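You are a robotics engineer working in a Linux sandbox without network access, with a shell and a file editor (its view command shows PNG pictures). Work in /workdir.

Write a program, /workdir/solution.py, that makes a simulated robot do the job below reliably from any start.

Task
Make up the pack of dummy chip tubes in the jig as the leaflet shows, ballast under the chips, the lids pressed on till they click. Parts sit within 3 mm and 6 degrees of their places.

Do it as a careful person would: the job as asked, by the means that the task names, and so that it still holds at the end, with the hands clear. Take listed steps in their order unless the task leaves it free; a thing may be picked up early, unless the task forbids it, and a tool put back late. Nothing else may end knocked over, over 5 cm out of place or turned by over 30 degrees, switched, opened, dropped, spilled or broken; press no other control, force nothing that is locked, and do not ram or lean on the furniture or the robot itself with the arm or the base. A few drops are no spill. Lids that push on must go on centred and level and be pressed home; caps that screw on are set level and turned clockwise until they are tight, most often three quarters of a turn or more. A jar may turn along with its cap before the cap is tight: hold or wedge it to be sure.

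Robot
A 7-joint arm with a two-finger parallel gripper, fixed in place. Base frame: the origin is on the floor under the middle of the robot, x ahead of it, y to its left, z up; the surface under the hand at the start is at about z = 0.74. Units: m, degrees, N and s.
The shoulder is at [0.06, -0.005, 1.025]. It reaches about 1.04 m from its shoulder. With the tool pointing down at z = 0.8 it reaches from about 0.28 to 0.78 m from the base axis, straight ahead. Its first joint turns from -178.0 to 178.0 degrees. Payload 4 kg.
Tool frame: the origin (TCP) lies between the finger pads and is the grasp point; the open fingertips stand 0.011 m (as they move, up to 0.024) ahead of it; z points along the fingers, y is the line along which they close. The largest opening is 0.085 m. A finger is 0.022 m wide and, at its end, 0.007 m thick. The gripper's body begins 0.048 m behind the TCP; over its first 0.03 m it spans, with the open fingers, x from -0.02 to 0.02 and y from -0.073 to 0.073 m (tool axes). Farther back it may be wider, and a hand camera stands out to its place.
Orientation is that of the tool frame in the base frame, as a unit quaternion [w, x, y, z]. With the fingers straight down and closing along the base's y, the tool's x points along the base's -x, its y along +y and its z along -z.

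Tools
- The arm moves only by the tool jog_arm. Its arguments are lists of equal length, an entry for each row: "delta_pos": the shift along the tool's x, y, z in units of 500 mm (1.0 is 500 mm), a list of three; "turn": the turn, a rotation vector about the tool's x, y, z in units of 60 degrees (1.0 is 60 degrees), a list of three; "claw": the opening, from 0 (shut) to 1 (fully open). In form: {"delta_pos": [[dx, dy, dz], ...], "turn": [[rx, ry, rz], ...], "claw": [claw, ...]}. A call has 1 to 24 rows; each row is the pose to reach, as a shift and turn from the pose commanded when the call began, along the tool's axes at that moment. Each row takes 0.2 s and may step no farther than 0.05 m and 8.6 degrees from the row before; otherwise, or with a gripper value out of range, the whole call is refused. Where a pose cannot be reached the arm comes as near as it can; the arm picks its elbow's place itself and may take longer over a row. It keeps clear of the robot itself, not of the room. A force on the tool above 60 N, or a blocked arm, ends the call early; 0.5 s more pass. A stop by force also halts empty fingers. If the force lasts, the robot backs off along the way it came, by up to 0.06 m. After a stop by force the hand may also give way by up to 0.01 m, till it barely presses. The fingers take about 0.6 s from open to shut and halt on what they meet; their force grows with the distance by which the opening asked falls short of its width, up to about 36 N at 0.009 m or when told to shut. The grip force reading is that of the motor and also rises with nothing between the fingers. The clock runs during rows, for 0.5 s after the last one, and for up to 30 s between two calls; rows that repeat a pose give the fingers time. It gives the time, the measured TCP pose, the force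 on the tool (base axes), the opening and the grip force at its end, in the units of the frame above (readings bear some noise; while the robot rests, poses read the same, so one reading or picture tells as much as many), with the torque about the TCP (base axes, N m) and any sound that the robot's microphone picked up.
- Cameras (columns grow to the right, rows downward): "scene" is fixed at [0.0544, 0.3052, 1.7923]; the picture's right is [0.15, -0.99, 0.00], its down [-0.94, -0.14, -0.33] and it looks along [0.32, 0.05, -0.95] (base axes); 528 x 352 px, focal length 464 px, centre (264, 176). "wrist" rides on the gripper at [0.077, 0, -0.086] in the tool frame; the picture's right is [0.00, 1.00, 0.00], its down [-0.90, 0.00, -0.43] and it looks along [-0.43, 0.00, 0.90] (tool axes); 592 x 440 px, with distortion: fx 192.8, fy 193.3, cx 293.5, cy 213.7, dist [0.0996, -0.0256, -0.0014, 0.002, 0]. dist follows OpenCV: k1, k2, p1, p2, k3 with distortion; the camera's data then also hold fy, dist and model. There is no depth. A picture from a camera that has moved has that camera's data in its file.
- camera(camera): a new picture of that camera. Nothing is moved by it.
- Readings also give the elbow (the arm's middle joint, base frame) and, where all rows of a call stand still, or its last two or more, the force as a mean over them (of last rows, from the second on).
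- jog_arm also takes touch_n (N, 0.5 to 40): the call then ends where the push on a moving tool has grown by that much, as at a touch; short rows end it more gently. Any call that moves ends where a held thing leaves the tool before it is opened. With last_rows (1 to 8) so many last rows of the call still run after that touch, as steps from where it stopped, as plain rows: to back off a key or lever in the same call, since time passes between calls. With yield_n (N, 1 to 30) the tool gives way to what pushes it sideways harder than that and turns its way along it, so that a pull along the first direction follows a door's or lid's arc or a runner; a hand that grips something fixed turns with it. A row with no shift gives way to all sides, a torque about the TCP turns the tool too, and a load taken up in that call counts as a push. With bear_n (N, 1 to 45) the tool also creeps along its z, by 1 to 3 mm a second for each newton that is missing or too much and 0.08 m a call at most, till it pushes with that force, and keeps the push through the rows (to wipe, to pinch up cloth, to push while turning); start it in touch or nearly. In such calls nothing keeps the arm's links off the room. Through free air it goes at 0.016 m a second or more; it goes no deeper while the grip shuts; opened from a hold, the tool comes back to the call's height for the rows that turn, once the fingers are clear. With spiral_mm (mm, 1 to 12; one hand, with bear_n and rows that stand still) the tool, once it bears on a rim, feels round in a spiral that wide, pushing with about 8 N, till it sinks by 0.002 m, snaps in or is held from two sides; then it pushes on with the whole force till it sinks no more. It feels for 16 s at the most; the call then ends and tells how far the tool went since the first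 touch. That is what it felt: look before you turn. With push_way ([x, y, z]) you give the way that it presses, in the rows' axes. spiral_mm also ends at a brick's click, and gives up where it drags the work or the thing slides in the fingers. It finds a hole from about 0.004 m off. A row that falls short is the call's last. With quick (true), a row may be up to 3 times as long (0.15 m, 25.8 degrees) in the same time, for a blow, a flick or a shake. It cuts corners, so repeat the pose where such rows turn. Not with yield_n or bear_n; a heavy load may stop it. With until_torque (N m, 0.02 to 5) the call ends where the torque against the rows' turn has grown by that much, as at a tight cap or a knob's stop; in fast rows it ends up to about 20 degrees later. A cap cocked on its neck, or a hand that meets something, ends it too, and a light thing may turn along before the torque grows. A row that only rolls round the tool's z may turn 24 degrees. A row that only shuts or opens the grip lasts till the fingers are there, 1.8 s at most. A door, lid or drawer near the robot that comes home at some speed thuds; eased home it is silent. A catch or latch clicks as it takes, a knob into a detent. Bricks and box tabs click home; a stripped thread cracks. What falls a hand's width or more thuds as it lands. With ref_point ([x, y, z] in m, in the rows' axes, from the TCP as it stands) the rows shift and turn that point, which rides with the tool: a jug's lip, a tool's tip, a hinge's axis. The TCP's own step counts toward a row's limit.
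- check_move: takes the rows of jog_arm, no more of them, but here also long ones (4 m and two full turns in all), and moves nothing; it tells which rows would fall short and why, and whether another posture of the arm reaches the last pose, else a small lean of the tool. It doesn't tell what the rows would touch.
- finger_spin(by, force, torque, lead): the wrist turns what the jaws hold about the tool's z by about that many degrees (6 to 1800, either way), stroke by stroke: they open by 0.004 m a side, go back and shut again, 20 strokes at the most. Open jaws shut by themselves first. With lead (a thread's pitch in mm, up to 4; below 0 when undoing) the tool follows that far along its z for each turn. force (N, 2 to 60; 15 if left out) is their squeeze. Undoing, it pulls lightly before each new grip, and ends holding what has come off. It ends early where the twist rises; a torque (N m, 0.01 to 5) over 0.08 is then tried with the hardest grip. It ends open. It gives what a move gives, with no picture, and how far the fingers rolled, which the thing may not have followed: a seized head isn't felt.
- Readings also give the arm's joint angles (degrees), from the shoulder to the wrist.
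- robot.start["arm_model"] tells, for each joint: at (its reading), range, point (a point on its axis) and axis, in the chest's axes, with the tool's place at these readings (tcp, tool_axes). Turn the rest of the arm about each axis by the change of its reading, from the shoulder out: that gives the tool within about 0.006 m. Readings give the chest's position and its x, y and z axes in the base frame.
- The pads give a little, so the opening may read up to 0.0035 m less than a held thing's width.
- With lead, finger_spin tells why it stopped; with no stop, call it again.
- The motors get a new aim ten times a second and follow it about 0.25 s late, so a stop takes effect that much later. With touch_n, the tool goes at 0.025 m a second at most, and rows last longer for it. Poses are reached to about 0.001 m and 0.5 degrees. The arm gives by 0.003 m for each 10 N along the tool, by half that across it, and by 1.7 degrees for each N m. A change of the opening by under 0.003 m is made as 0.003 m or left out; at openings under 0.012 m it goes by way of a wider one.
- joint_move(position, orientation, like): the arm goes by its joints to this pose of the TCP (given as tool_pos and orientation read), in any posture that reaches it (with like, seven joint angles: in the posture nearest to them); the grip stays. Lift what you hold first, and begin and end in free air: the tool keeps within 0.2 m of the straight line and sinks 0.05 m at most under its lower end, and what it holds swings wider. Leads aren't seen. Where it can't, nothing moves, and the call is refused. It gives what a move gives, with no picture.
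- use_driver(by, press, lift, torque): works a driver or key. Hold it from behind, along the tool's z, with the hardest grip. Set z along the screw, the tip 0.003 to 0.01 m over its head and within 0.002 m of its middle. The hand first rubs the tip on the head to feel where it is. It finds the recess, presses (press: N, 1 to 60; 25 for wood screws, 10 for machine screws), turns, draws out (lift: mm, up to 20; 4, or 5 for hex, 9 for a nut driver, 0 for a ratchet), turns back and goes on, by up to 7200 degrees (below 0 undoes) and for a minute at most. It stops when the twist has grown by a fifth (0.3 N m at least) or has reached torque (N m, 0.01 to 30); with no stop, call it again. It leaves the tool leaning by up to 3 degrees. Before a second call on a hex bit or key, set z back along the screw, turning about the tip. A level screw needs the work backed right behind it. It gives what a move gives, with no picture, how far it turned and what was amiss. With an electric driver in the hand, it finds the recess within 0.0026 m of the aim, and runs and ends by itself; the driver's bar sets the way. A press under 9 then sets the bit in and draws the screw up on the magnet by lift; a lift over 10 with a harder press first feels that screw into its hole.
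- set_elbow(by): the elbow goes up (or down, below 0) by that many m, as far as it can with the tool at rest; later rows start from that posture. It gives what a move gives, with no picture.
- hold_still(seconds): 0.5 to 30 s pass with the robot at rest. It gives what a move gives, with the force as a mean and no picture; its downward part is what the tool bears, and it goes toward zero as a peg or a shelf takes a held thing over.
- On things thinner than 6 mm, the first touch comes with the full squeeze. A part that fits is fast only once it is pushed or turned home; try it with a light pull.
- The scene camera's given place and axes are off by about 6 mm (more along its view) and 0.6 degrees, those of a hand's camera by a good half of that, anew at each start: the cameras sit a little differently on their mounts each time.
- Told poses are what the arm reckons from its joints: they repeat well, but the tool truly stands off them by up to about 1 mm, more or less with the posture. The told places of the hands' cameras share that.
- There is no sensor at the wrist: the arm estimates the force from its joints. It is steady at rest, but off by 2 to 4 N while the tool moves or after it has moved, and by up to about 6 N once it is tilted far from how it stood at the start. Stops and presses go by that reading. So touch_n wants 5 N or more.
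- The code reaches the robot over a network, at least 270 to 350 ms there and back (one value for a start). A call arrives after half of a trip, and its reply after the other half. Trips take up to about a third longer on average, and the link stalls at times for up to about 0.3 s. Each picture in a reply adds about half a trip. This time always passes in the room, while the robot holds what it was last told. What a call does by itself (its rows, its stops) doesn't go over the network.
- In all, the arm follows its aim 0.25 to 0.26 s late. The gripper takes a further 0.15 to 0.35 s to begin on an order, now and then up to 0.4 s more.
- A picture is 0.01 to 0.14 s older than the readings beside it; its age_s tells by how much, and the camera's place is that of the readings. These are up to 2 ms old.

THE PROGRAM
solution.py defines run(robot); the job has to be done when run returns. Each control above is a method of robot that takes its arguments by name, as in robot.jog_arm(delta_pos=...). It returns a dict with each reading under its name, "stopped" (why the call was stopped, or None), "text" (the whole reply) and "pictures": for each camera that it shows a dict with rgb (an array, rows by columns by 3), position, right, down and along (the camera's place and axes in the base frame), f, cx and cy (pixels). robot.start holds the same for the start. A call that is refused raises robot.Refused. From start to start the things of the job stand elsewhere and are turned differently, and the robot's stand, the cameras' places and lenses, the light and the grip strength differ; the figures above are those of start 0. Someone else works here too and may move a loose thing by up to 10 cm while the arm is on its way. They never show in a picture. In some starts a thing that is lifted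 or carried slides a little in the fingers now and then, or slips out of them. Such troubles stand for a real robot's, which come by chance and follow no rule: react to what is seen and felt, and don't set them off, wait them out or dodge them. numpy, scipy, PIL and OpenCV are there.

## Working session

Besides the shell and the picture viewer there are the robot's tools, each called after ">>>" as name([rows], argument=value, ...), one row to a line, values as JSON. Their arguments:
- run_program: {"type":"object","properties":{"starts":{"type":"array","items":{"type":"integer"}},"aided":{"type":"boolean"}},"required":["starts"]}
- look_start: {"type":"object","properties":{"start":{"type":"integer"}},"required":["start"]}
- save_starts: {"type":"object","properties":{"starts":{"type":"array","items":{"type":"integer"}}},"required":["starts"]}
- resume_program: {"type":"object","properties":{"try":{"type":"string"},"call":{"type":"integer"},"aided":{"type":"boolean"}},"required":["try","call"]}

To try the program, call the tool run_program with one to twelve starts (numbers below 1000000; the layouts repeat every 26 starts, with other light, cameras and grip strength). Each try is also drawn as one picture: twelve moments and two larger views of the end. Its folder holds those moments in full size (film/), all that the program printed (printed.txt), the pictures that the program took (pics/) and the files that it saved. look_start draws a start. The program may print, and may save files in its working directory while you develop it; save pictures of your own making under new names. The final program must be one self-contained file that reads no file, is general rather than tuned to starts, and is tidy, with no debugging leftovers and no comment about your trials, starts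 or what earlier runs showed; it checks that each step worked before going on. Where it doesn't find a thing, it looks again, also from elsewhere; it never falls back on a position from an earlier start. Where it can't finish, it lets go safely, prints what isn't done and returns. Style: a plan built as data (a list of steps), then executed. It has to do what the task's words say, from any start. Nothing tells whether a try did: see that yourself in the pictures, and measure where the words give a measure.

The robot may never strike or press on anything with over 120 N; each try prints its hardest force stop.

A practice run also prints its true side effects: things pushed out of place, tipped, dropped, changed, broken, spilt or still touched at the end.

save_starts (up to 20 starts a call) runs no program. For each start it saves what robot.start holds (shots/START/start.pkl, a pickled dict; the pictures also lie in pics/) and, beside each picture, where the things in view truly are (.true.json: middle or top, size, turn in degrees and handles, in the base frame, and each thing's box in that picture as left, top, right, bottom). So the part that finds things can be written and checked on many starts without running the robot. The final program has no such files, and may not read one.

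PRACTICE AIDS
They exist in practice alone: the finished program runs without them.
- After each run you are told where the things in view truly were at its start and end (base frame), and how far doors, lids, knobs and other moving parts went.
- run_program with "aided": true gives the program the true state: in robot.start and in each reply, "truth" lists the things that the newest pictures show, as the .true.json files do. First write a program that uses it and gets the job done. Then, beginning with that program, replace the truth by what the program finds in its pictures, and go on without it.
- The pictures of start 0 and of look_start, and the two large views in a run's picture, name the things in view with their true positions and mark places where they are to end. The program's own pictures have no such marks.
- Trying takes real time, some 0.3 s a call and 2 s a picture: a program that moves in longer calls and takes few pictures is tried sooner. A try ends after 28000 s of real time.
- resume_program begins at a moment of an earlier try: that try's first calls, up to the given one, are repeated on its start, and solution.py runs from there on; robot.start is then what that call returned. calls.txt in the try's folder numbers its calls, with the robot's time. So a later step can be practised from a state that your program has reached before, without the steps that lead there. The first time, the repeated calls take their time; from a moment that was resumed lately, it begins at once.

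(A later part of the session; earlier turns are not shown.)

View /workdir/tmp/a.png

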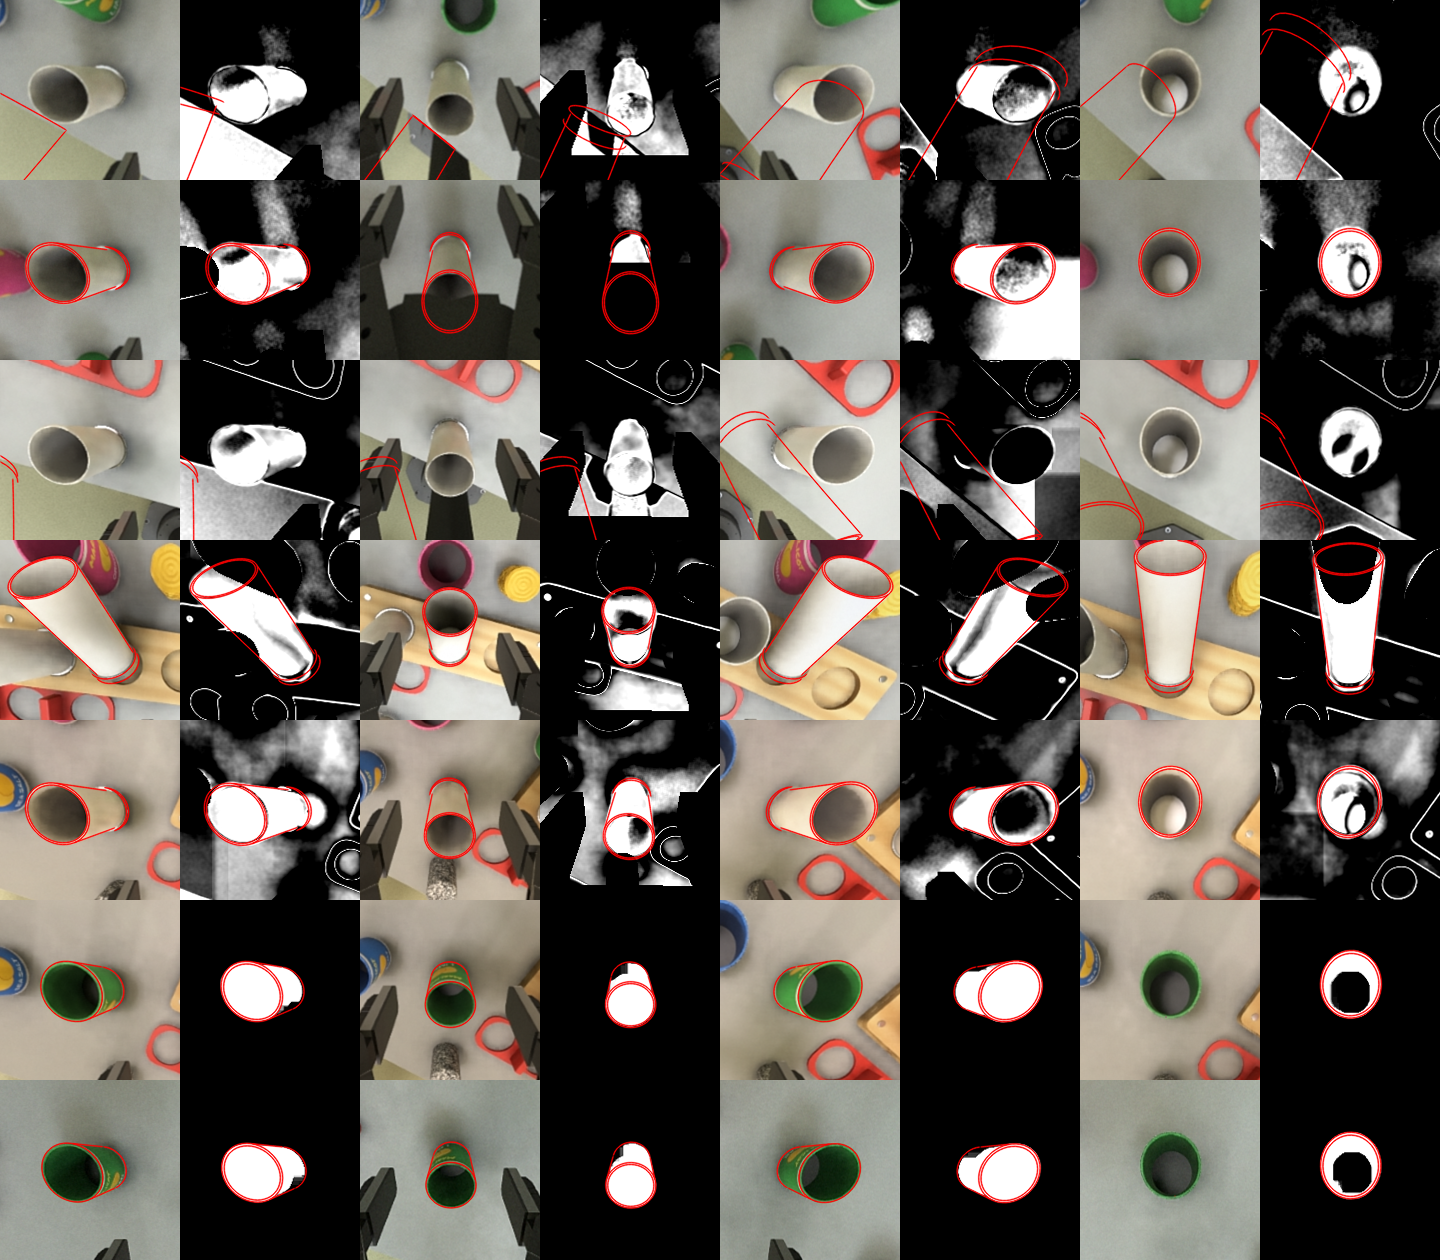

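```bash
cd /workdir && wc -l src/*.py && cat mk.sh mkd.sh && cat src/a_head.py src/b_arm.py src/c_view.py
```

```text
  147 src/a_head.py
   74 src/b_arm.py
   93 src/c_view.py
   93 src/d_jig.py
  189 src/e_parts.py
  127 src/f_fit.py
   94 src/f_lost.py
   39 src/f_plan.py
  228 src/g_bench.py
  402 src/h_job.py
   34 src/z_dev.py
 1520 total
cd /workdir; cat src/[a-z]_*.py > solution.py; python3 -m py_compile solution.py; python3 -m pyflakes solution.py 2>/dev/null; wc -l solution.py
cd /workdir; (cat src/[a-z]_*.py; echo "$1"; cat tmp/drop_hook.py) > solution.py; python3 -m py_compile solution.py; python3 -m pyflakes solution.py 2>/dev/null
"""Make up the pack of dummy chip tubes in the jig, as its leaflet shows."""
from collections import Counter
from contextlib import suppress
from dataclasses import dataclass, replace
from functools import cached_property, lru_cache
from itertools import product

import cv2
import numpy as np
from scipy.optimize import differential_evolution, least_squares
from scipy.spatial.transform import Rotation

# Lengths are in metres, angles in degrees, heights in the base frame.
TABLE = 0.74
JIG_TOP, JIG_HALF = 0.757, (0.125, 0.043)
SCREWS = np.array([[u, v] for u in (0.112, -0.112) for v in (0.030, -0.030)])
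PITCH, SOCKET_RADIUS = 0.074, 0.027
SOCKET_FLOOR, TUBE_FLOOR, TUBE_TOP = 0.748, 0.752, 0.843
BAND_RADIUS, BAND_HEIGHT = 0.0255, 0.009
CARRIER_HALF, PLATE, HOLE, RIB_HALF = (0.104, 0.029), 0.004, 0.024, (0.005, 0.02)
SHEET_HALF, SHEET_HEIGHT, SHEET_LEAN, SHEET_DEPTH = 0.21, 0.265, 0.16, 0.2
WORK_AREA = (0.56, 0.32)
CARRY_LEVEL, HIGH = 0.868, 1.06
LEAN_RANGE, MOST_ROLL = (-46, 59), 26

SHOULDER, ARM_REACH, HAND_LENGTH = np.array([0.06, 0.0, 1.025]), (0.27, 0.722), 0.31
FULL_OPENING = 0.085
EASY_JOINTS = [25, 15, 0, 85, 0, 80, 0]
CAMERA_AT = np.array([0.077, 0.0, -0.087])
CAMERA_AXES = np.array([[0, 1, 0], [-0.9026, 0, -0.4305], [-0.4305, 0, 0.9026]])
UP = np.array([0.0, 0.0, 1.0])


class Trouble(Exception):
    """The job cannot go on."""


class Mishap(Exception):
    """A step went wrong, but may work after a fresh look."""


# ---------------------------------------------------------------- geometry

def heading(angle):
    return np.array([np.cos(np.radians(angle)), np.sin(np.radians(angle))])


def bearing(v):
    return float(np.degrees(np.arctan2(v[1], v[0])))


def direction(v):
    """The bearing of a vector and its angle from the upright."""
    return bearing(v), bearing([v[2], np.hypot(v[0], v[1])])


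def wrap(angle, period=360):
    return (angle + period / 2) % period - period / 2


def spin(angle):
    """The matrix of a turn in the plane."""
    c, s = heading(angle)
    return np.array([[c, -s], [s, c]])


def at_height(xy, z):
    xy = np.asarray(xy, float)
    return np.concatenate([xy, np.full(xy.shape[:-1] + (1,), z)], -1)


def arc(radius, z, angles):
    return at_height(radius * heading(np.asarray(angles, float)).T, z)


def turned(order, *angles):
    return Rotation.from_euler(order, angles, degrees=True).as_matrix()


@dataclass(frozen=True)
class Pose:
    """A pose of the tool. Its camera side faces yaw; lean swings the fingers that way, roll aside."""
    pos: np.ndarray
    yaw: float
    lean: float = 0.0
    roll: float = 0.0

    @classmethod
    def of(cls, pos, axes):
        x, y, z = axes.T
        return cls(pos, bearing(x), bearing([np.hypot(*x[:2]), x[2]]), bearing([-z[2], -y[2]]))

    @cached_property
    def axes(self):
        return turned("ZYX", self.yaw, -self.lean, 180 + self.roll)

    @property
    def twist(self):
        """Roughly the angle of the last joint."""
        return wrap(self.yaw - bearing(self.pos))

    def shifted(self, by):
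        return replace(self, pos=self.pos + by)

    def with_z(self, z):
        return replace(self, pos=at_height(self.pos[:2], z))

    def in_reach(self, spare=0.0):
        wrist = self.pos - HAND_LENGTH * self.axes[:, 2]
        return ARM_REACH[0] < np.linalg.norm(wrist - SHOULDER) < ARM_REACH[1] - spare


def line(a, b, step=0.04):
    """Poses from a (left out) to b, straight and without winding the wrist past its end."""
    turns = np.array([wrap(bearing(b.pos) - bearing(a.pos)) + b.twist - a.twist,
                      b.lean - a.lean, b.roll - a.roll])
    most = np.hypot(abs(turns[0]) + abs(turns[2]), turns[1])
    count = max(np.linalg.norm(b.pos - a.pos) / step, most / 8, 1)
    return [Pose(a.pos + t * (b.pos - a.pos), *((a.yaw, a.lean, a.roll) + t * turns))
            for t in np.linspace(0, 1, int(np.ceil(count)) + 1)[1:]]


def tip_ahead(gap):
    """How far the fingertips stand ahead of the TCP at this opening."""
    return np.sqrt(0.0571 ** 2 - (gap / 2 - 0.0054) ** 2) - 0.0324


def hand_pieces(gap):
    """The hand as convex clouds of points in the tool frame."""
    tip, y = tip_ahead(gap), gap / 2

    def piece(front, back, spacing):
        """Between two sections, each given as (x from, x to, y from, y to, z)."""
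        steps = lambda a, b: np.linspace(a, b, int(np.ceil(abs(b - a) / spacing)) + 1)
        sections = np.linspace(front, back, len(steps(front[4], back[4])))
        return np.array([[a, b, z] for x0, x1, y0, y1, z in sections
                         for a in steps(x0, x1) for b in steps(y0, y1)])

    pad = (-0.011, 0.011, y, y + 0.0135, tip - 0.0375)
    knuckle = (-0.014, 0.014, y - 0.004, y + 0.031, tip - 0.052)
    finger = [piece((-0.011, 0.011, y, y + 0.007, tip), pad, 0.008), piece(pad, knuckle, 0.012),
              piece((-0.02, 0.02, 0, y + 0.031, -0.048), (-0.02, 0.02, 0, 0.073, -0.085), 0.015)]
    palm = piece((-0.037, 0.037, -0.037, 0.037, -0.07), (-0.055, 0.04, -0.04, 0.04, -0.12), 0.02)
    camera = piece((0.06, 0.102, -0.02, 0.02, -0.077), (0.04, 0.102, -0.045, 0.045, -0.17), 0.02)
    wrist = piece((-0.04, 0.04, -0.04, 0.04, -0.16), (-0.045, 0.045, -0.045, 0.045, -0.35), 0.045)
    return finger + [points * (1, -1, 1) for points in finger] + [palm, camera, wrist]


# ---------------------------------------------------------------- the arm

class Arm:
    """Moves the tool by absolute poses and keeps the newest readings."""

    def __init__(self, robot):
        self.robot, self.read = robot, robot.start
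        self.gap = FULL_OPENING
        self.heard, self.cramped = "", True
        self._take_pose_as_aim()

    @property
    def pos(self):
        return np.array(self.read["tool_pos"])

    @property
    def axes(self):
        return Rotation.from_quat(np.roll(self.read["orientation"], -1)).as_matrix()

    def _take_pose_as_aim(self):
        self.aim = Pose.of(self.pos, self.axes)

    def follow(self, poses, **options):
        """Run through the poses. False if the move was stopped or fell short."""
        for first in range(0, len(poses), 24):
            rows, back = poses[first:first + 24], self.aim.axes.T
            self.read = self.robot.jog_arm(
                delta_pos=[(back @ (p.pos - self.aim.pos) / 0.5).tolist() for p in rows],
                turn=[(Rotation.from_matrix(back @ p.axes).as_rotvec(degrees=True) / 60).tolist()
                      for p in rows],
                claw=[self.gap / FULL_OPENING] * len(rows), **options)
            self.heard += str(self.read.get("heard", ""))
            if self.read["stopped"]:
                self._resume_on(np.array([self.aim.pos] + [p.pos for p in rows]), rows[-1])
                return False
            if "touch_n" not in options and not self._is_near(rows[-1], 0.015, 6):
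                self.cramped = True
                self._take_pose_as_aim()
                return False
            self.aim = rows[-1]
        return True

    def _is_near(self, pose, distance, angle):
        turn = Rotation.from_matrix(self.axes.T @ pose.axes).magnitude()
        return np.linalg.norm(pose.pos - self.pos) < distance and np.degrees(turn) < angle

    def _resume_on(self, track, goal):
        """After a stop on a straight move, the aim lies on its line, as far as the tool got."""
        way = track[-1] - track[0]
        foot = track[0] + way * ((self.pos - track[0]) @ way) / max(way @ way, 1e-9)
        if self._is_near(replace(goal, pos=foot), 0.004, 1.5):
            self.aim = replace(goal, pos=foot)
        else:
            self._take_pose_as_aim()

    def move(self, goal, step=0.04, rest=0, **options):
        return self.follow(line(self.aim, goal, step) + [goal] * rest, **options)

    def set_gap(self, gap):
        self.gap = float(np.clip(gap, 0, FULL_OPENING))
        return self.follow([self.aim] * 3)

    def unwind(self):
        """High over the table, take a posture in which every joint has room to move."""
        self.move(self.aim.with_z(1.1), 0.025)
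        pose = Pose(at_height(0.45 * heading(EASY_JOINTS[0]), 1.1), EASY_JOINTS[0])
        orientation = np.roll(Rotation.from_matrix(pose.axes).as_quat(), 1)
        with suppress(self.robot.Refused):
            self.read = self.robot.joint_move(position=pose.pos.tolist(),
                                              orientation=orientation.tolist(), like=EASY_JOINTS)
            self._take_pose_as_aim()
        self.cramped = False


# ---------------------------------------------------------------- pictures

def soft(x, low, high):
    """A ramp from 0 at low to 1 at high."""
    return np.clip((x - low) / (high - low), 0, 1)


class View:
    """A picture with its camera. A wrist picture also has the tool's pose."""

    def __init__(self, picture, tool_pos=None, gap=FULL_OPENING, mount=np.zeros(6)):
        self.picture, self.gap = picture, gap
        self.rgb = np.asarray(picture["rgb"], np.float32)
        self.log = np.log(self.rgb + 8)
        self.axes = np.array([picture[k] for k in ("right", "down", "along")], float)
        self.origin = np.array(picture["position"], float)
        self.tool_pos = tool_pos
        if tool_pos is not None:
            self.tool_axes = Rotation.from_matrix(self.axes.T @ CAMERA_AXES).as_matrix()
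            self.remount(mount)

    def remount(self, mount):
        """Place the camera on the tool with a correction: shift in mm, turn in degrees."""
        self.origin = self.tool_pos + self.tool_axes @ (CAMERA_AT + mount[:3] / 1000)
        tweak = Rotation.from_rotvec(mount[3:], degrees=True).as_matrix()
        self.axes = tweak @ CAMERA_AXES @ self.tool_axes.T

    def project(self, points):
        """Pixels of points; those far outside the field of view land outside the picture."""
        c = self.picture
        q = (points - self.origin) @ self.axes.T
        depth = np.maximum(q[..., 2], 1e-4)
        x, y = np.clip(q[..., 0] / depth, -2, 2), np.clip(q[..., 1] / depth, -1.4, 1.4)
        k1, k2, p1, p2, k3 = c.get("dist", np.zeros(5))
        r2 = x * x + y * y
        gain = 1 + r2 * (k1 + r2 * (k2 + r2 * k3))
        x, y = (x * gain + 2 * p1 * x * y + p2 * (r2 + 2 * x * x),
                y * gain + 2 * p2 * x * y + p1 * (r2 + 2 * y * y))
        pixels = np.stack([c["f"] * x + c["cx"], c.get("fy", c["f"]) * y + c["cy"]], -1)
        pixels[r2 > 3.3] = -100
        return pixels

    def sample(self, image, points):
        return pick(image, self.project(points))

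    def shows(self, point):
        return self.sample(self.clear, point[None, None])[0, 0] > 0.9

    def cover(self, *clouds, margin=0):
        """1 on the pixels that these convex clouds of points cover, else 0."""
        mask = np.zeros(self.log.shape[:2], np.uint8)
        for points in clouds:
            pixels = self.project(points)
            pixels = pixels[pixels[:, 0] > -100].round().astype(np.int32)
            if len(pixels):
                cv2.fillConvexPoly(mask, cv2.convexHull(pixels), 1)
        return cv2.dilate(mask, np.ones((2 * margin + 1,) * 2)) if margin else mask

    @cached_property
    def clear(self):
        """1 where the picture shows the room, 0 where it shows the hand."""
        pieces = [] if self.tool_pos is None else hand_pieces(self.gap)[:-2]
        hand = [self.tool_pos + points @ self.tool_axes.T for points in pieces]
        return 1 - self.cover(*hand, margin=2).astype(np.float32)

    @cached_property
    def slopes(self):
        return [cv2.Sobel(self.rgb, -1, *order) / 8 for order in ((1, 0), (0, 1))]

    def balance(self, jig):
        """Split the picture into lightness, redness and yellowness, each 0 for the table."""
        r, g, b = cv2.split(self.log)
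        tones = cv2.merge([(r + g + b) / 3, r - g, g - b])
        table_points = at_height(grid(jig.xy, (0.5, 0.11), 0.01, jig.yaw), TABLE)
        seen = self.sample(self.clear, table_points) > 0.99
        samples = self.sample(tones, table_points)[seen] if seen.any() else tones.reshape(-1, 3)
        self.tones = tones - np.median(samples, 0)
        self.light, self.red, self.yellow = np.moveaxis(self.tones, -1, 0)
        return self


def pick(image, pixels):
    """The image's values at pixels (rows by columns of them); 0 outside it."""
    pixels = pixels.astype(np.float32)
    return cv2.remap(image, pixels[..., 0], pixels[..., 1], cv2.INTER_LINEAR)


def grid(centre, half, cell, yaw=0.0):
    """A square mesh of points in the plane, reaching half[0] along yaw and half[1] across."""
    u, v = [np.arange(-round(h / cell), round(h / cell) + 1) * cell for h in half]
    return centre + np.stack(np.meshgrid(u, v, indexing="ij"), -1) @ spin(yaw).T
```

```bash
cd /workdir && cat src/d_jig.py src/e_parts.py src/f_fit.py
```

```text
# ---------------------------------------------------------------- finding the jig

@dataclass
class Site:
    """A place on the table with a direction."""
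    xy: np.ndarray
    yaw: float

    def out(self, local):
        return self.xy + np.asarray(local) @ spin(self.yaw).T

    def local(self, xy):
        return (xy - self.xy) @ spin(self.yaw)


def spot_jig(view):
    """The best match of a lone wooden rectangle of the jig's size, and its score (0 to 1)."""
    cell = 0.004
    mesh = grid(np.array([0.5, 0.15]), (0.45, 0.65), cell)
    log = view.sample(view.log, at_height(mesh, JIG_TOP))
    red, blue = log[..., 0] - log[..., 1], log[..., 1] - log[..., 2]
    wood = (red > 0.03) & (red < 0.4) & (red + blue > 0.36) & (blue < 0.85) & (log[..., 0] > 4.5)
    best = (0.0, None)
    for yaw in range(0, 180, 2):
        local = np.abs(grid(np.zeros(2), (0.152, 0.152), cell) @ spin(yaw))
        inside = (local < JIG_HALF).all(-1)
        around = (local < np.add(JIG_HALF, 0.015)).all(-1) & ~inside
        kernel = inside / inside.sum() - around / around.sum()
        score = cv2.filter2D(wood.astype(np.float32), -1, kernel.astype(np.float32))
        peak = np.unravel_index(score.argmax(), score.shape)
        if score[peak] > best[0]:
            leftward = bearing(mesh[peak]) + 90
            best = (float(score[peak]), Site(mesh[peak], leftward + wrap(yaw - leftward, 180)))
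    return best


def spot_screws(view, jig):
    """Pixels of the jig's screw heads that show clearly, by their index in SCREWS."""
    cell = 0.001
    mesh = grid(jig.xy, (0.17, 0.09), cell, jig.yaw)
    warmth = view.log[..., 0] - view.log[..., 2]
    flat = view.sample(warmth, at_height(mesh, JIG_TOP))
    radius = np.linalg.norm(grid(np.zeros(2), (0.009, 0.009), cell), axis=-1)
    wood = cv2.erode(flat, ((radius > 0.0065) & (radius < 0.0085)).astype(np.uint8))
    spots = np.clip(wood - cv2.blur(flat, (5, 5)), 0, 0.3) * (wood > 0.25)
    spots = cv2.GaussianBlur(spots, (0, 0), 1.5)
    shifts = grid(np.zeros(2), (0.04, 0.04), cell)
    best, places = 0.0, []
    for yaw in np.arange(-6, 6.1, 0.5):
        local = shifts + (SCREWS @ spin(yaw).T)[:, None, None]
        score = sum(pick(spots, (p + (0.17, 0.09))[..., ::-1] / cell) for p in local)
        peak = np.unravel_index(score.argmax(), score.shape)
        if score[peak] > best:
            best, places = score[peak], jig.out(local[:, peak[0], peak[1]])
    found = {}
    for index, xy in enumerate(places):
        for _ in range(3):
            patch = grid(xy, (0.008, 0.008), 0.0004)
            radius = np.linalg.norm(patch - xy, axis=-1)
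            tone = view.sample(warmth, at_height(patch, JIG_TOP))
            ring = tone[(radius > 0.0062) & (radius < 0.0078)]
            contrast = np.median(ring) - tone[radius < 0.004].min()
            weight = soft(np.median(ring) - tone, 0.35 * contrast, 0.7 * contrast + 1e-3)
            weight *= radius < 0.006
            xy = xy + (weight[..., None] * (patch - xy)).sum((0, 1)) / (weight.sum() + 1e-6)
        if contrast > max(0.12, 1.6 * (np.median(ring) - ring.min())) and ring.min() > 0.2:
            found[index] = view.project(at_height(xy, JIG_TOP)[None])[0]
    return found if len(found) > 1 else {}


def calibrate(views, jig):
    """Fit the camera's mount and the jig's place to the screws; None if they don't agree."""
    sightings = [(view, spot_screws(view, jig)) for view in views]
    sightings = [(view, found) for view, found in sightings if found]
    if len(sightings) < 4:
        return None

    def misses(x):
        screws = at_height(Site(x[6:8] / 1000, x[8]).out(SCREWS), JIG_TOP)
        rows = []
        for view, found in sightings:
            view.remount(x[:6])
            rows.append((view.project(screws[list(found)]) - list(found.values())).ravel())
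        return np.concatenate(rows + [x[:3] / 20, x[3:6] / 2])

    fit = least_squares(misses, np.r_[np.zeros(6), jig.xy * 1000, jig.yaw])
    fit = least_squares(misses, fit.x, loss="cauchy", f_scale=0.3)
    good = np.abs(fit.fun[:-6]).reshape(-1, 2).max(1) < 0.6
    if good.sum() < 13:
        return None
    return fit.x[:6], Site(fit.x[6:8] / 1000, fit.x[8])


# ---------------------------------------------------------------- finding the parts

def grey(view):
    return soft(np.hypot(view.red, view.yellow), 0.3, 0.18)


def speckled(view):
    fine = view.light - cv2.GaussianBlur(view.light, (0, 0), 2)
    grain = np.sqrt(np.abs(cv2.cornerMinEigenVal(fine, 5)))
    return soft(grain, 0.012, 0.03) * grey(view)


@dataclass(frozen=True)
class Kind:
    """A sort of part: its size, how to grip it, and which pixels look like it (0 to 1)."""
    name: str
    radius: float
    height: float
    wall: float
    grip_depth: float
    squeeze: float
    looks: object


TUBE = Kind("tube", 0.0225, 0.095, 0.0015, 0.030, 0.004,
            lambda v: soft(v.light, -0.1, -0.4) * soft(v.red + v.yellow, -0.01, 0.07) * grey(v))
PINK = Kind("pink sleeve", 0.0255, 0.068, 0.002, 0.025, 0.004,
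            lambda v: soft(v.red, 0.25, 0.45) * soft(v.yellow, -0.08, -0.2))
GREEN = replace(PINK, name="green sleeve",
                looks=lambda v: soft(v.red, -0.15, -0.3) * soft(v.yellow, 0.1, 0.25))
BLUE = replace(PINK, name="blue sleeve",
               looks=lambda v: soft(v.red, -0.08, -0.2) * soft(v.yellow, -0.15, -0.3))
BALLAST = Kind("ballast", 0.0195, 0.050, 0, 0.014, 0.010, speckled)
CHIPS = Kind("chip stack", 0.0195, 0.036, 0, 0.012, 0.004,
             lambda v: soft(v.yellow, 0.42, 0.58) * soft(v.red, 0.5, 0.35))
LID = Kind("lid", 0.026, 0.016, 0, 0.012, 0.004, lambda v: soft(v.light, -0.05, -0.25) * grey(v))
CARRIER = Kind("carrier", RIB_HALF[0], 0.028, 0, 0.014, 0.006,
               lambda v: soft(v.red, 0.3, 0.5) * soft(np.abs(v.yellow - 0.04), 0.25, 0.15))
SLEEVES = (PINK, GREEN, BLUE)

CELL = 0.002


@lru_cache
def rings(kind):
    """Points on the side of a round part, from the middle of its foot."""
    return np.concatenate([arc(kind.radius, z, range(0, 360, 20)) for z in np.linspace(0, kind.height, 5)])


@dataclass(frozen=True, eq=False)
class Part:
    """A part, by the middle of its foot. Its top is tilted from the upright toward yaw."""
    kind: Kind
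    foot: np.ndarray
    yaw: float = 0.0
    tilt: float = 0.0

    @classmethod
    def about(cls, kind, middle, yaw, tilt):
        return cls(kind, middle - turned("ZY", yaw, tilt)[:, 2] * kind.height / 2, yaw, tilt)

    @cached_property
    def axes(self):
        return turned("ZY", self.yaw, self.tilt)

    @property
    def middle(self):
        return self.foot + self.axes[:, 2] * self.kind.height / 2

    @property
    def xy(self):
        return self.middle[:2]

    @property
    def flipped(self):
        return Part.about(self.kind, self.middle, self.yaw + 180, 180 - self.tilt)

    @property
    def skin(self):
        return self.out(rings(self.kind))

    def out(self, local):
        return self.foot + np.asarray(local) @ self.axes.T

    def local(self, points):
        return (points - self.foot) @ self.axes


def roundness(image, radius):
    """How well the edges in a flat image line up with a circle about each cell (up to 1)."""
    du, dv = [cv2.Sobel(image, -1, *order).reshape(*image.shape[:2], -1) / 8
              for order in ((0, 1), (1, 0))]
    uu, vv, uv = (du * du).sum(-1), (dv * dv).sum(-1), (du * dv).sum(-1)
    strength = uu + vv + 0.03 ** 2
    offsets = grid(np.zeros(2), (radius + 0.006,) * 2, CELL)
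    ring = np.exp(-((np.linalg.norm(offsets, axis=-1) - radius) / 0.002) ** 2)
    double = 2 * np.arctan2(offsets[..., 1], offsets[..., 0])
    return (cv2.filter2D((uu - vv) / strength, -1, ring * np.cos(double) / ring.sum())
            + cv2.filter2D(2 * uv / strength, -1, ring * np.sin(double) / ring.sum()))


def disc_mean(image, inner, outer):
    distance = np.linalg.norm(grid(np.zeros(2), (outer, outer), CELL), axis=-1)
    ring = (distance >= inner) & (distance <= outer)
    return cv2.filter2D(image, -1, ring / ring.sum())


def round_scores(views, kind, mesh):
    """How much each cell looks like the middle of a standing part, over all the views."""
    total, weights = 0.0, 0.3
    tops = at_height(mesh, TABLE + kind.height)
    for view in views:
        pixels = view.project(tops)
        looks = pick(kind.looks(view), pixels)
        fill = disc_mean(looks, 0.7 * kind.radius if kind.wall else 0, 0.88 * kind.radius)
        seen = disc_mean(pick(view.clear, pixels), 0, kind.radius + 0.004) > 0.97
        weight = seen * soft(np.linalg.norm(tops - view.origin, axis=-1), 0.6, 0.3)
        if kind is BALLAST:
            outline = fill - disc_mean(looks, kind.radius + 0.004, kind.radius + 0.01)
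        else:
            outline = roundness(pick(view.tones, pixels), kind.radius - kind.wall / 2)
        total = total + weight * fill * outline
        weights = weights + weight
    return total / weights


def peaks(scores, mesh, least):
    """Scores and places of the local maxima, the best first."""
    tops = (scores >= cv2.dilate(scores, np.ones((19, 19), np.uint8))) & (scores > least)
    return sorted(zip(scores[tops], mesh[tops]), key=lambda peak: -peak[0])


def spot_carrier(views, mesh, yaw):
    """The score, place and direction of the best match of the carrier's plate."""
    total, weights = 0.0, 0.3
    for view in views:
        pixels = view.project(at_height(mesh, TABLE + PLATE))
        weight = pick(view.clear, pixels)
        total, weights = total + weight * pick(CARRIER.looks(view), pixels), weights + weight
    matches = []
    for turn in range(0, 180, 3):
        local = np.abs(grid(np.zeros(2), (0.12, 0.12), CELL) @ spin(turn))
        hole = np.hypot(np.minimum(local[..., 0], np.abs(local[..., 0] - PITCH)), local[..., 1]) < HOLE
        plate = (local < CARRIER_HALF).all(-1) & ~hole
        air = (local < np.add(CARRIER_HALF, 0.01)).all(-1) & ~plate
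        scores = cv2.filter2D(total / weights, -1, plate / plate.sum() - air / air.sum())
        matches.append((scores.max(), mesh.reshape(-1, 2)[scores.argmax()], yaw + turn))
    return max(matches, key=lambda match: match[0])


def on_sheet(site, u, rise):
    """Points on the face of a leaflet that stands at this site."""
    u, rise = np.broadcast_arrays(u, rise)
    xy = site.out(np.stack([u, -rise * SHEET_LEAN / SHEET_HEIGHT], -1))
    return np.concatenate([xy, TABLE + rise[..., None]], -1)


def spot_sheet(views, jig):
    """The middle of the leaflet's foot, which stands behind the jig and leans away from it."""
    def step_up(inside, outside):
        total, weights = 0.0, 1.0
        for view in views:
            a, b = view.project(inside), view.project(outside)
            weight = pick(view.clear, a) * pick(view.clear, b)
            total = total + weight * np.clip(pick(view.light, a) - pick(view.light, b), -0.2, 0.2)
            weights = weights + weight
        return (total / weights).mean(1)

    u = np.linspace(-0.13, 0.13, 27)
    sites = [Site(jig.out([0, -back]), jig.yaw + turn)
             for back in np.arange(0.07, 0.3, 0.003) for turn in np.arange(-18, 19, 1.5)]
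    foot = sites[step_up(np.array([on_sheet(site, u, 0.004) for site in sites]),
                         np.array([at_height(site.out(np.c_[u, 0 * u + 0.004]), TABLE)
                                   for site in sites])).argmax()]
    shifts, rise = np.arange(-0.2, 0.2, 0.003)[:, None], np.linspace(0.005, 0.12, 24)
    sides = sum(step_up(on_sheet(foot, shifts + side * (SHEET_HALF - 0.004), rise),
                        on_sheet(foot, shifts + side * (SHEET_HALF + 0.004), rise)) for side in (1, -1))
    return Site(foot.out([shifts[sides.argmax(), 0], 0]), foot.yaw)


def bare_table(views, mesh):
    """Which cells show plain table in at least one view."""
    bare = np.zeros(mesh.shape[:2], bool)
    for view in views:
        plain = (np.abs(view.light) < 0.33) & (np.hypot(view.red, view.yellow) < 0.07)
        plain = cv2.medianBlur((plain * view.clear * (1 - speckled(view))).astype(np.float32), 5)
        bare |= view.sample(plain, at_height(mesh, TABLE)) > 0.9
    return bare

# ---------------------------------------------------------------- fitting outlines

def can_edges(kind, eye):
    """Curves that a round part shows to an eye, both given from the middle of its foot."""
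    facing, away = bearing(eye), np.linalg.norm(eye[:2])
    half = np.degrees(np.arccos(min(kind.radius / away, 1)))
    around, front = np.arange(0, 361, 7.5), facing + np.linspace(-half, half, 20)
    curves = [arc(kind.radius, kind.height, around if eye[2] > kind.height else front)]
    if kind.wall and eye[2] > kind.height:
        curves.append(arc(kind.radius - kind.wall, kind.height, around))
    if away > 1.5 * kind.radius:
        curves.append(arc(BAND_RADIUS if kind is TUBE else kind.radius, 0, front if eye[2] > 0 else around))
        if kind is TUBE:
            curves.append(arc(BAND_RADIUS, BAND_HEIGHT, front))
        heights = np.arange(0.004, kind.height, 0.005)
        curves += [arc(kind.radius, 0, [side]) + np.outer(heights, UP) for side in front[[0, -1]]]
    return curves


def carrier_edges(eye):
    """Curves that the carrier shows to an eye, both given from the middle of its underside."""
    def outline(xy, outward):
        wall_shows = ((eye[:2] - xy) * outward).sum(-1) > 0
        return [at_height(run, 0 if shows else PLATE) for run, shows in
                zip(np.stack([xy[:-1], xy[1:]], 1), wall_shows)]

    ring, along = heading(np.arange(0, 361, 10.0)).T, np.linspace(-0.075, 0.075, 26)
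    curves = []
    for u in (-PITCH, 0, PITCH):
        curves += outline((u, 0) + HOLE * ring, -ring)
    for side in (1, -1):
        curves += outline(np.c_[along, 0 * along + side * CARRIER_HALF[1]], (0, side))
    return curves


def edges(kind, eye):
    return carrier_edges(eye) if kind is CARRIER else can_edges(kind, eye)


def fit_edges(views, curves_in, place, reach):
    """Fit a pose to the edges in the views; gives the pose and the share of edges that match.

    curves_in(view) gives curves in the thing's own frame, place(points, pose) takes them to the
    base frame, and each number of the pose is searched within its reach about 0.
    """
    reach, pose = np.array(reach, float), np.zeros(len(reach))
    lattice = np.array(list(product(np.linspace(-1, 1, 21 if len(reach) < 4 else 7), repeat=len(reach))))
    offsets = np.arange(-120, 121) / 4
    for span in (reach, reach / 3, reach / 12):
        profiles, slopes = [], []
        for view in views:
            curves = curves_in(view)
            points = np.concatenate([(c[1:] + c[:-1]) / 2 for c in curves])
            along = np.concatenate([c[1:] - c[:-1] for c in curves])
            pixels = view.project(place(points, pose))
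            tangent = view.project(place(points + along / 4, pose)) - pixels
            normal = tangent[:, ::-1] * (1, -1) / (np.linalg.norm(tangent, axis=1)[:, None] + 1e-9)
            lines = pixels[:, None] + offsets[:, None] * normal[:, None]
            du, dv = [pick(image, lines) for image in view.slopes]
            across = np.linalg.norm(du * normal[:, None, :1] + dv * normal[:, None, 1:], axis=-1)
            steepest = np.sqrt((du ** 2 + dv ** 2).sum(-1))
            nearby = cv2.dilate(steepest.astype(np.float32), np.ones((1, 17), np.uint8))
            shown = pick(view.clear, pixels[None])[0] > 0.5
            profiles.append(((across / (nearby + 1.5)) ** 3)[shown])
            slopes.append(np.stack([((view.project(place(points, pose + step)) - pixels) * normal).sum(1)
                                    for step in np.diag(span / 10)], 1)[shown] * 10)
        profiles, slopes = np.concatenate(profiles), np.concatenate(slopes)
        if len(profiles) < 15:
            return pose, 0.0
        where = np.stack(np.broadcast_arrays(lattice @ slopes.T * 4 + 120, np.arange(len(slopes))), -1)
        scores = pick(profiles.astype(np.float32), where).mean(1)
        pose = pose + span * lattice[scores.argmax()]
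    return pose, float(scores.max())


def fit_part(views, part, reach, rise=0.0, turn=0.0, tip=0.0):
    """The part as the views show it, and the match. The search spans these shifts and turns."""
    spans = np.array([reach, reach, rise, tip, tip, turn])

    def place(points, pose):
        change = np.zeros(6)
        change[spans > 0] = pose
        axes = part.axes @ Rotation.from_rotvec(change[3:], degrees=True).as_matrix()
        return part.middle + change[:3] + (points - part.kind.height / 2 * UP) @ axes.T

    pose, match = fit_edges(views, lambda view: edges(part.kind, part.local(view.origin)),
                            place, spans[spans > 0])
    foot, axis = place(np.array([0 * UP, UP]), pose)
    if tip:
        return Part(part.kind, foot, *direction(axis - foot)), match
    return replace(part, foot=foot, yaw=part.yaw + (pose[-1] if turn else 0)), match


def likeness(view, part):
    """How far the face that a fitted part shows has its colours (0 to 1)."""
    kind, facing = part.kind, bearing((view.origin - part.foot) @ part.axes)
    if kind is CARRIER:
        face = at_height([[u, v] for u in (-0.05, -0.024, 0.024, 0.05) for v in (-0.025, 0.025)], PLATE)
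    elif kind in SLEEVES:
        face = np.concatenate([arc(kind.radius, z, facing + np.arange(-50, 51, 10))
                               for z in np.linspace(0.5, 0.9, 5) * kind.height])
    else:
        face = arc(0.7 * kind.radius, kind.height, range(0, 360, 15))
    return float(view.sample(kind.looks(view), (part.foot + face @ part.axes.T)[None]).mean())


def edge_field(view):
    """For each pixel, the doubled direction of its edge, weighted by how it stands out."""
    du, dv = view.slopes
    uu, vv, uv = (du * du).sum(-1), (dv * dv).sum(-1), (du * dv).sum(-1)
    strength = uu + vv + cv2.GaussianBlur(uu + vv, (0, 0), 2) + 20
    return np.stack([uu - vv, 2 * uv], -1) / strength[..., None]


def slide_between(before, after, part):
    """How far a part, gripped in the first view, has slid out by the second; and the match."""
    outline = np.concatenate(edges(part.kind, (before.origin - part.foot) @ part.axes))
    rows, columns = np.nonzero(before.cover(part.out(outline), margin=1) * before.clear)
    slides = np.linspace(-0.015, 0.015, 121)
    top = part.foot + (PLATE if part.kind is CARRIER else part.kind.height) * UP
    shifts = before.project(top - np.outer(slides, UP)) - before.project(top[None])
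    then = edge_field(before)[rows, columns]
    now = pick(edge_field(after), np.c_[columns, rows][None] + shifts[:, None] * (0, 1))
    matches = (now * then).sum((1, 2)) / np.sqrt((now ** 2).sum((1, 2)) * (then ** 2).sum() + 1e-9)
    return slides[matches.argmax()], float(matches.max())
```

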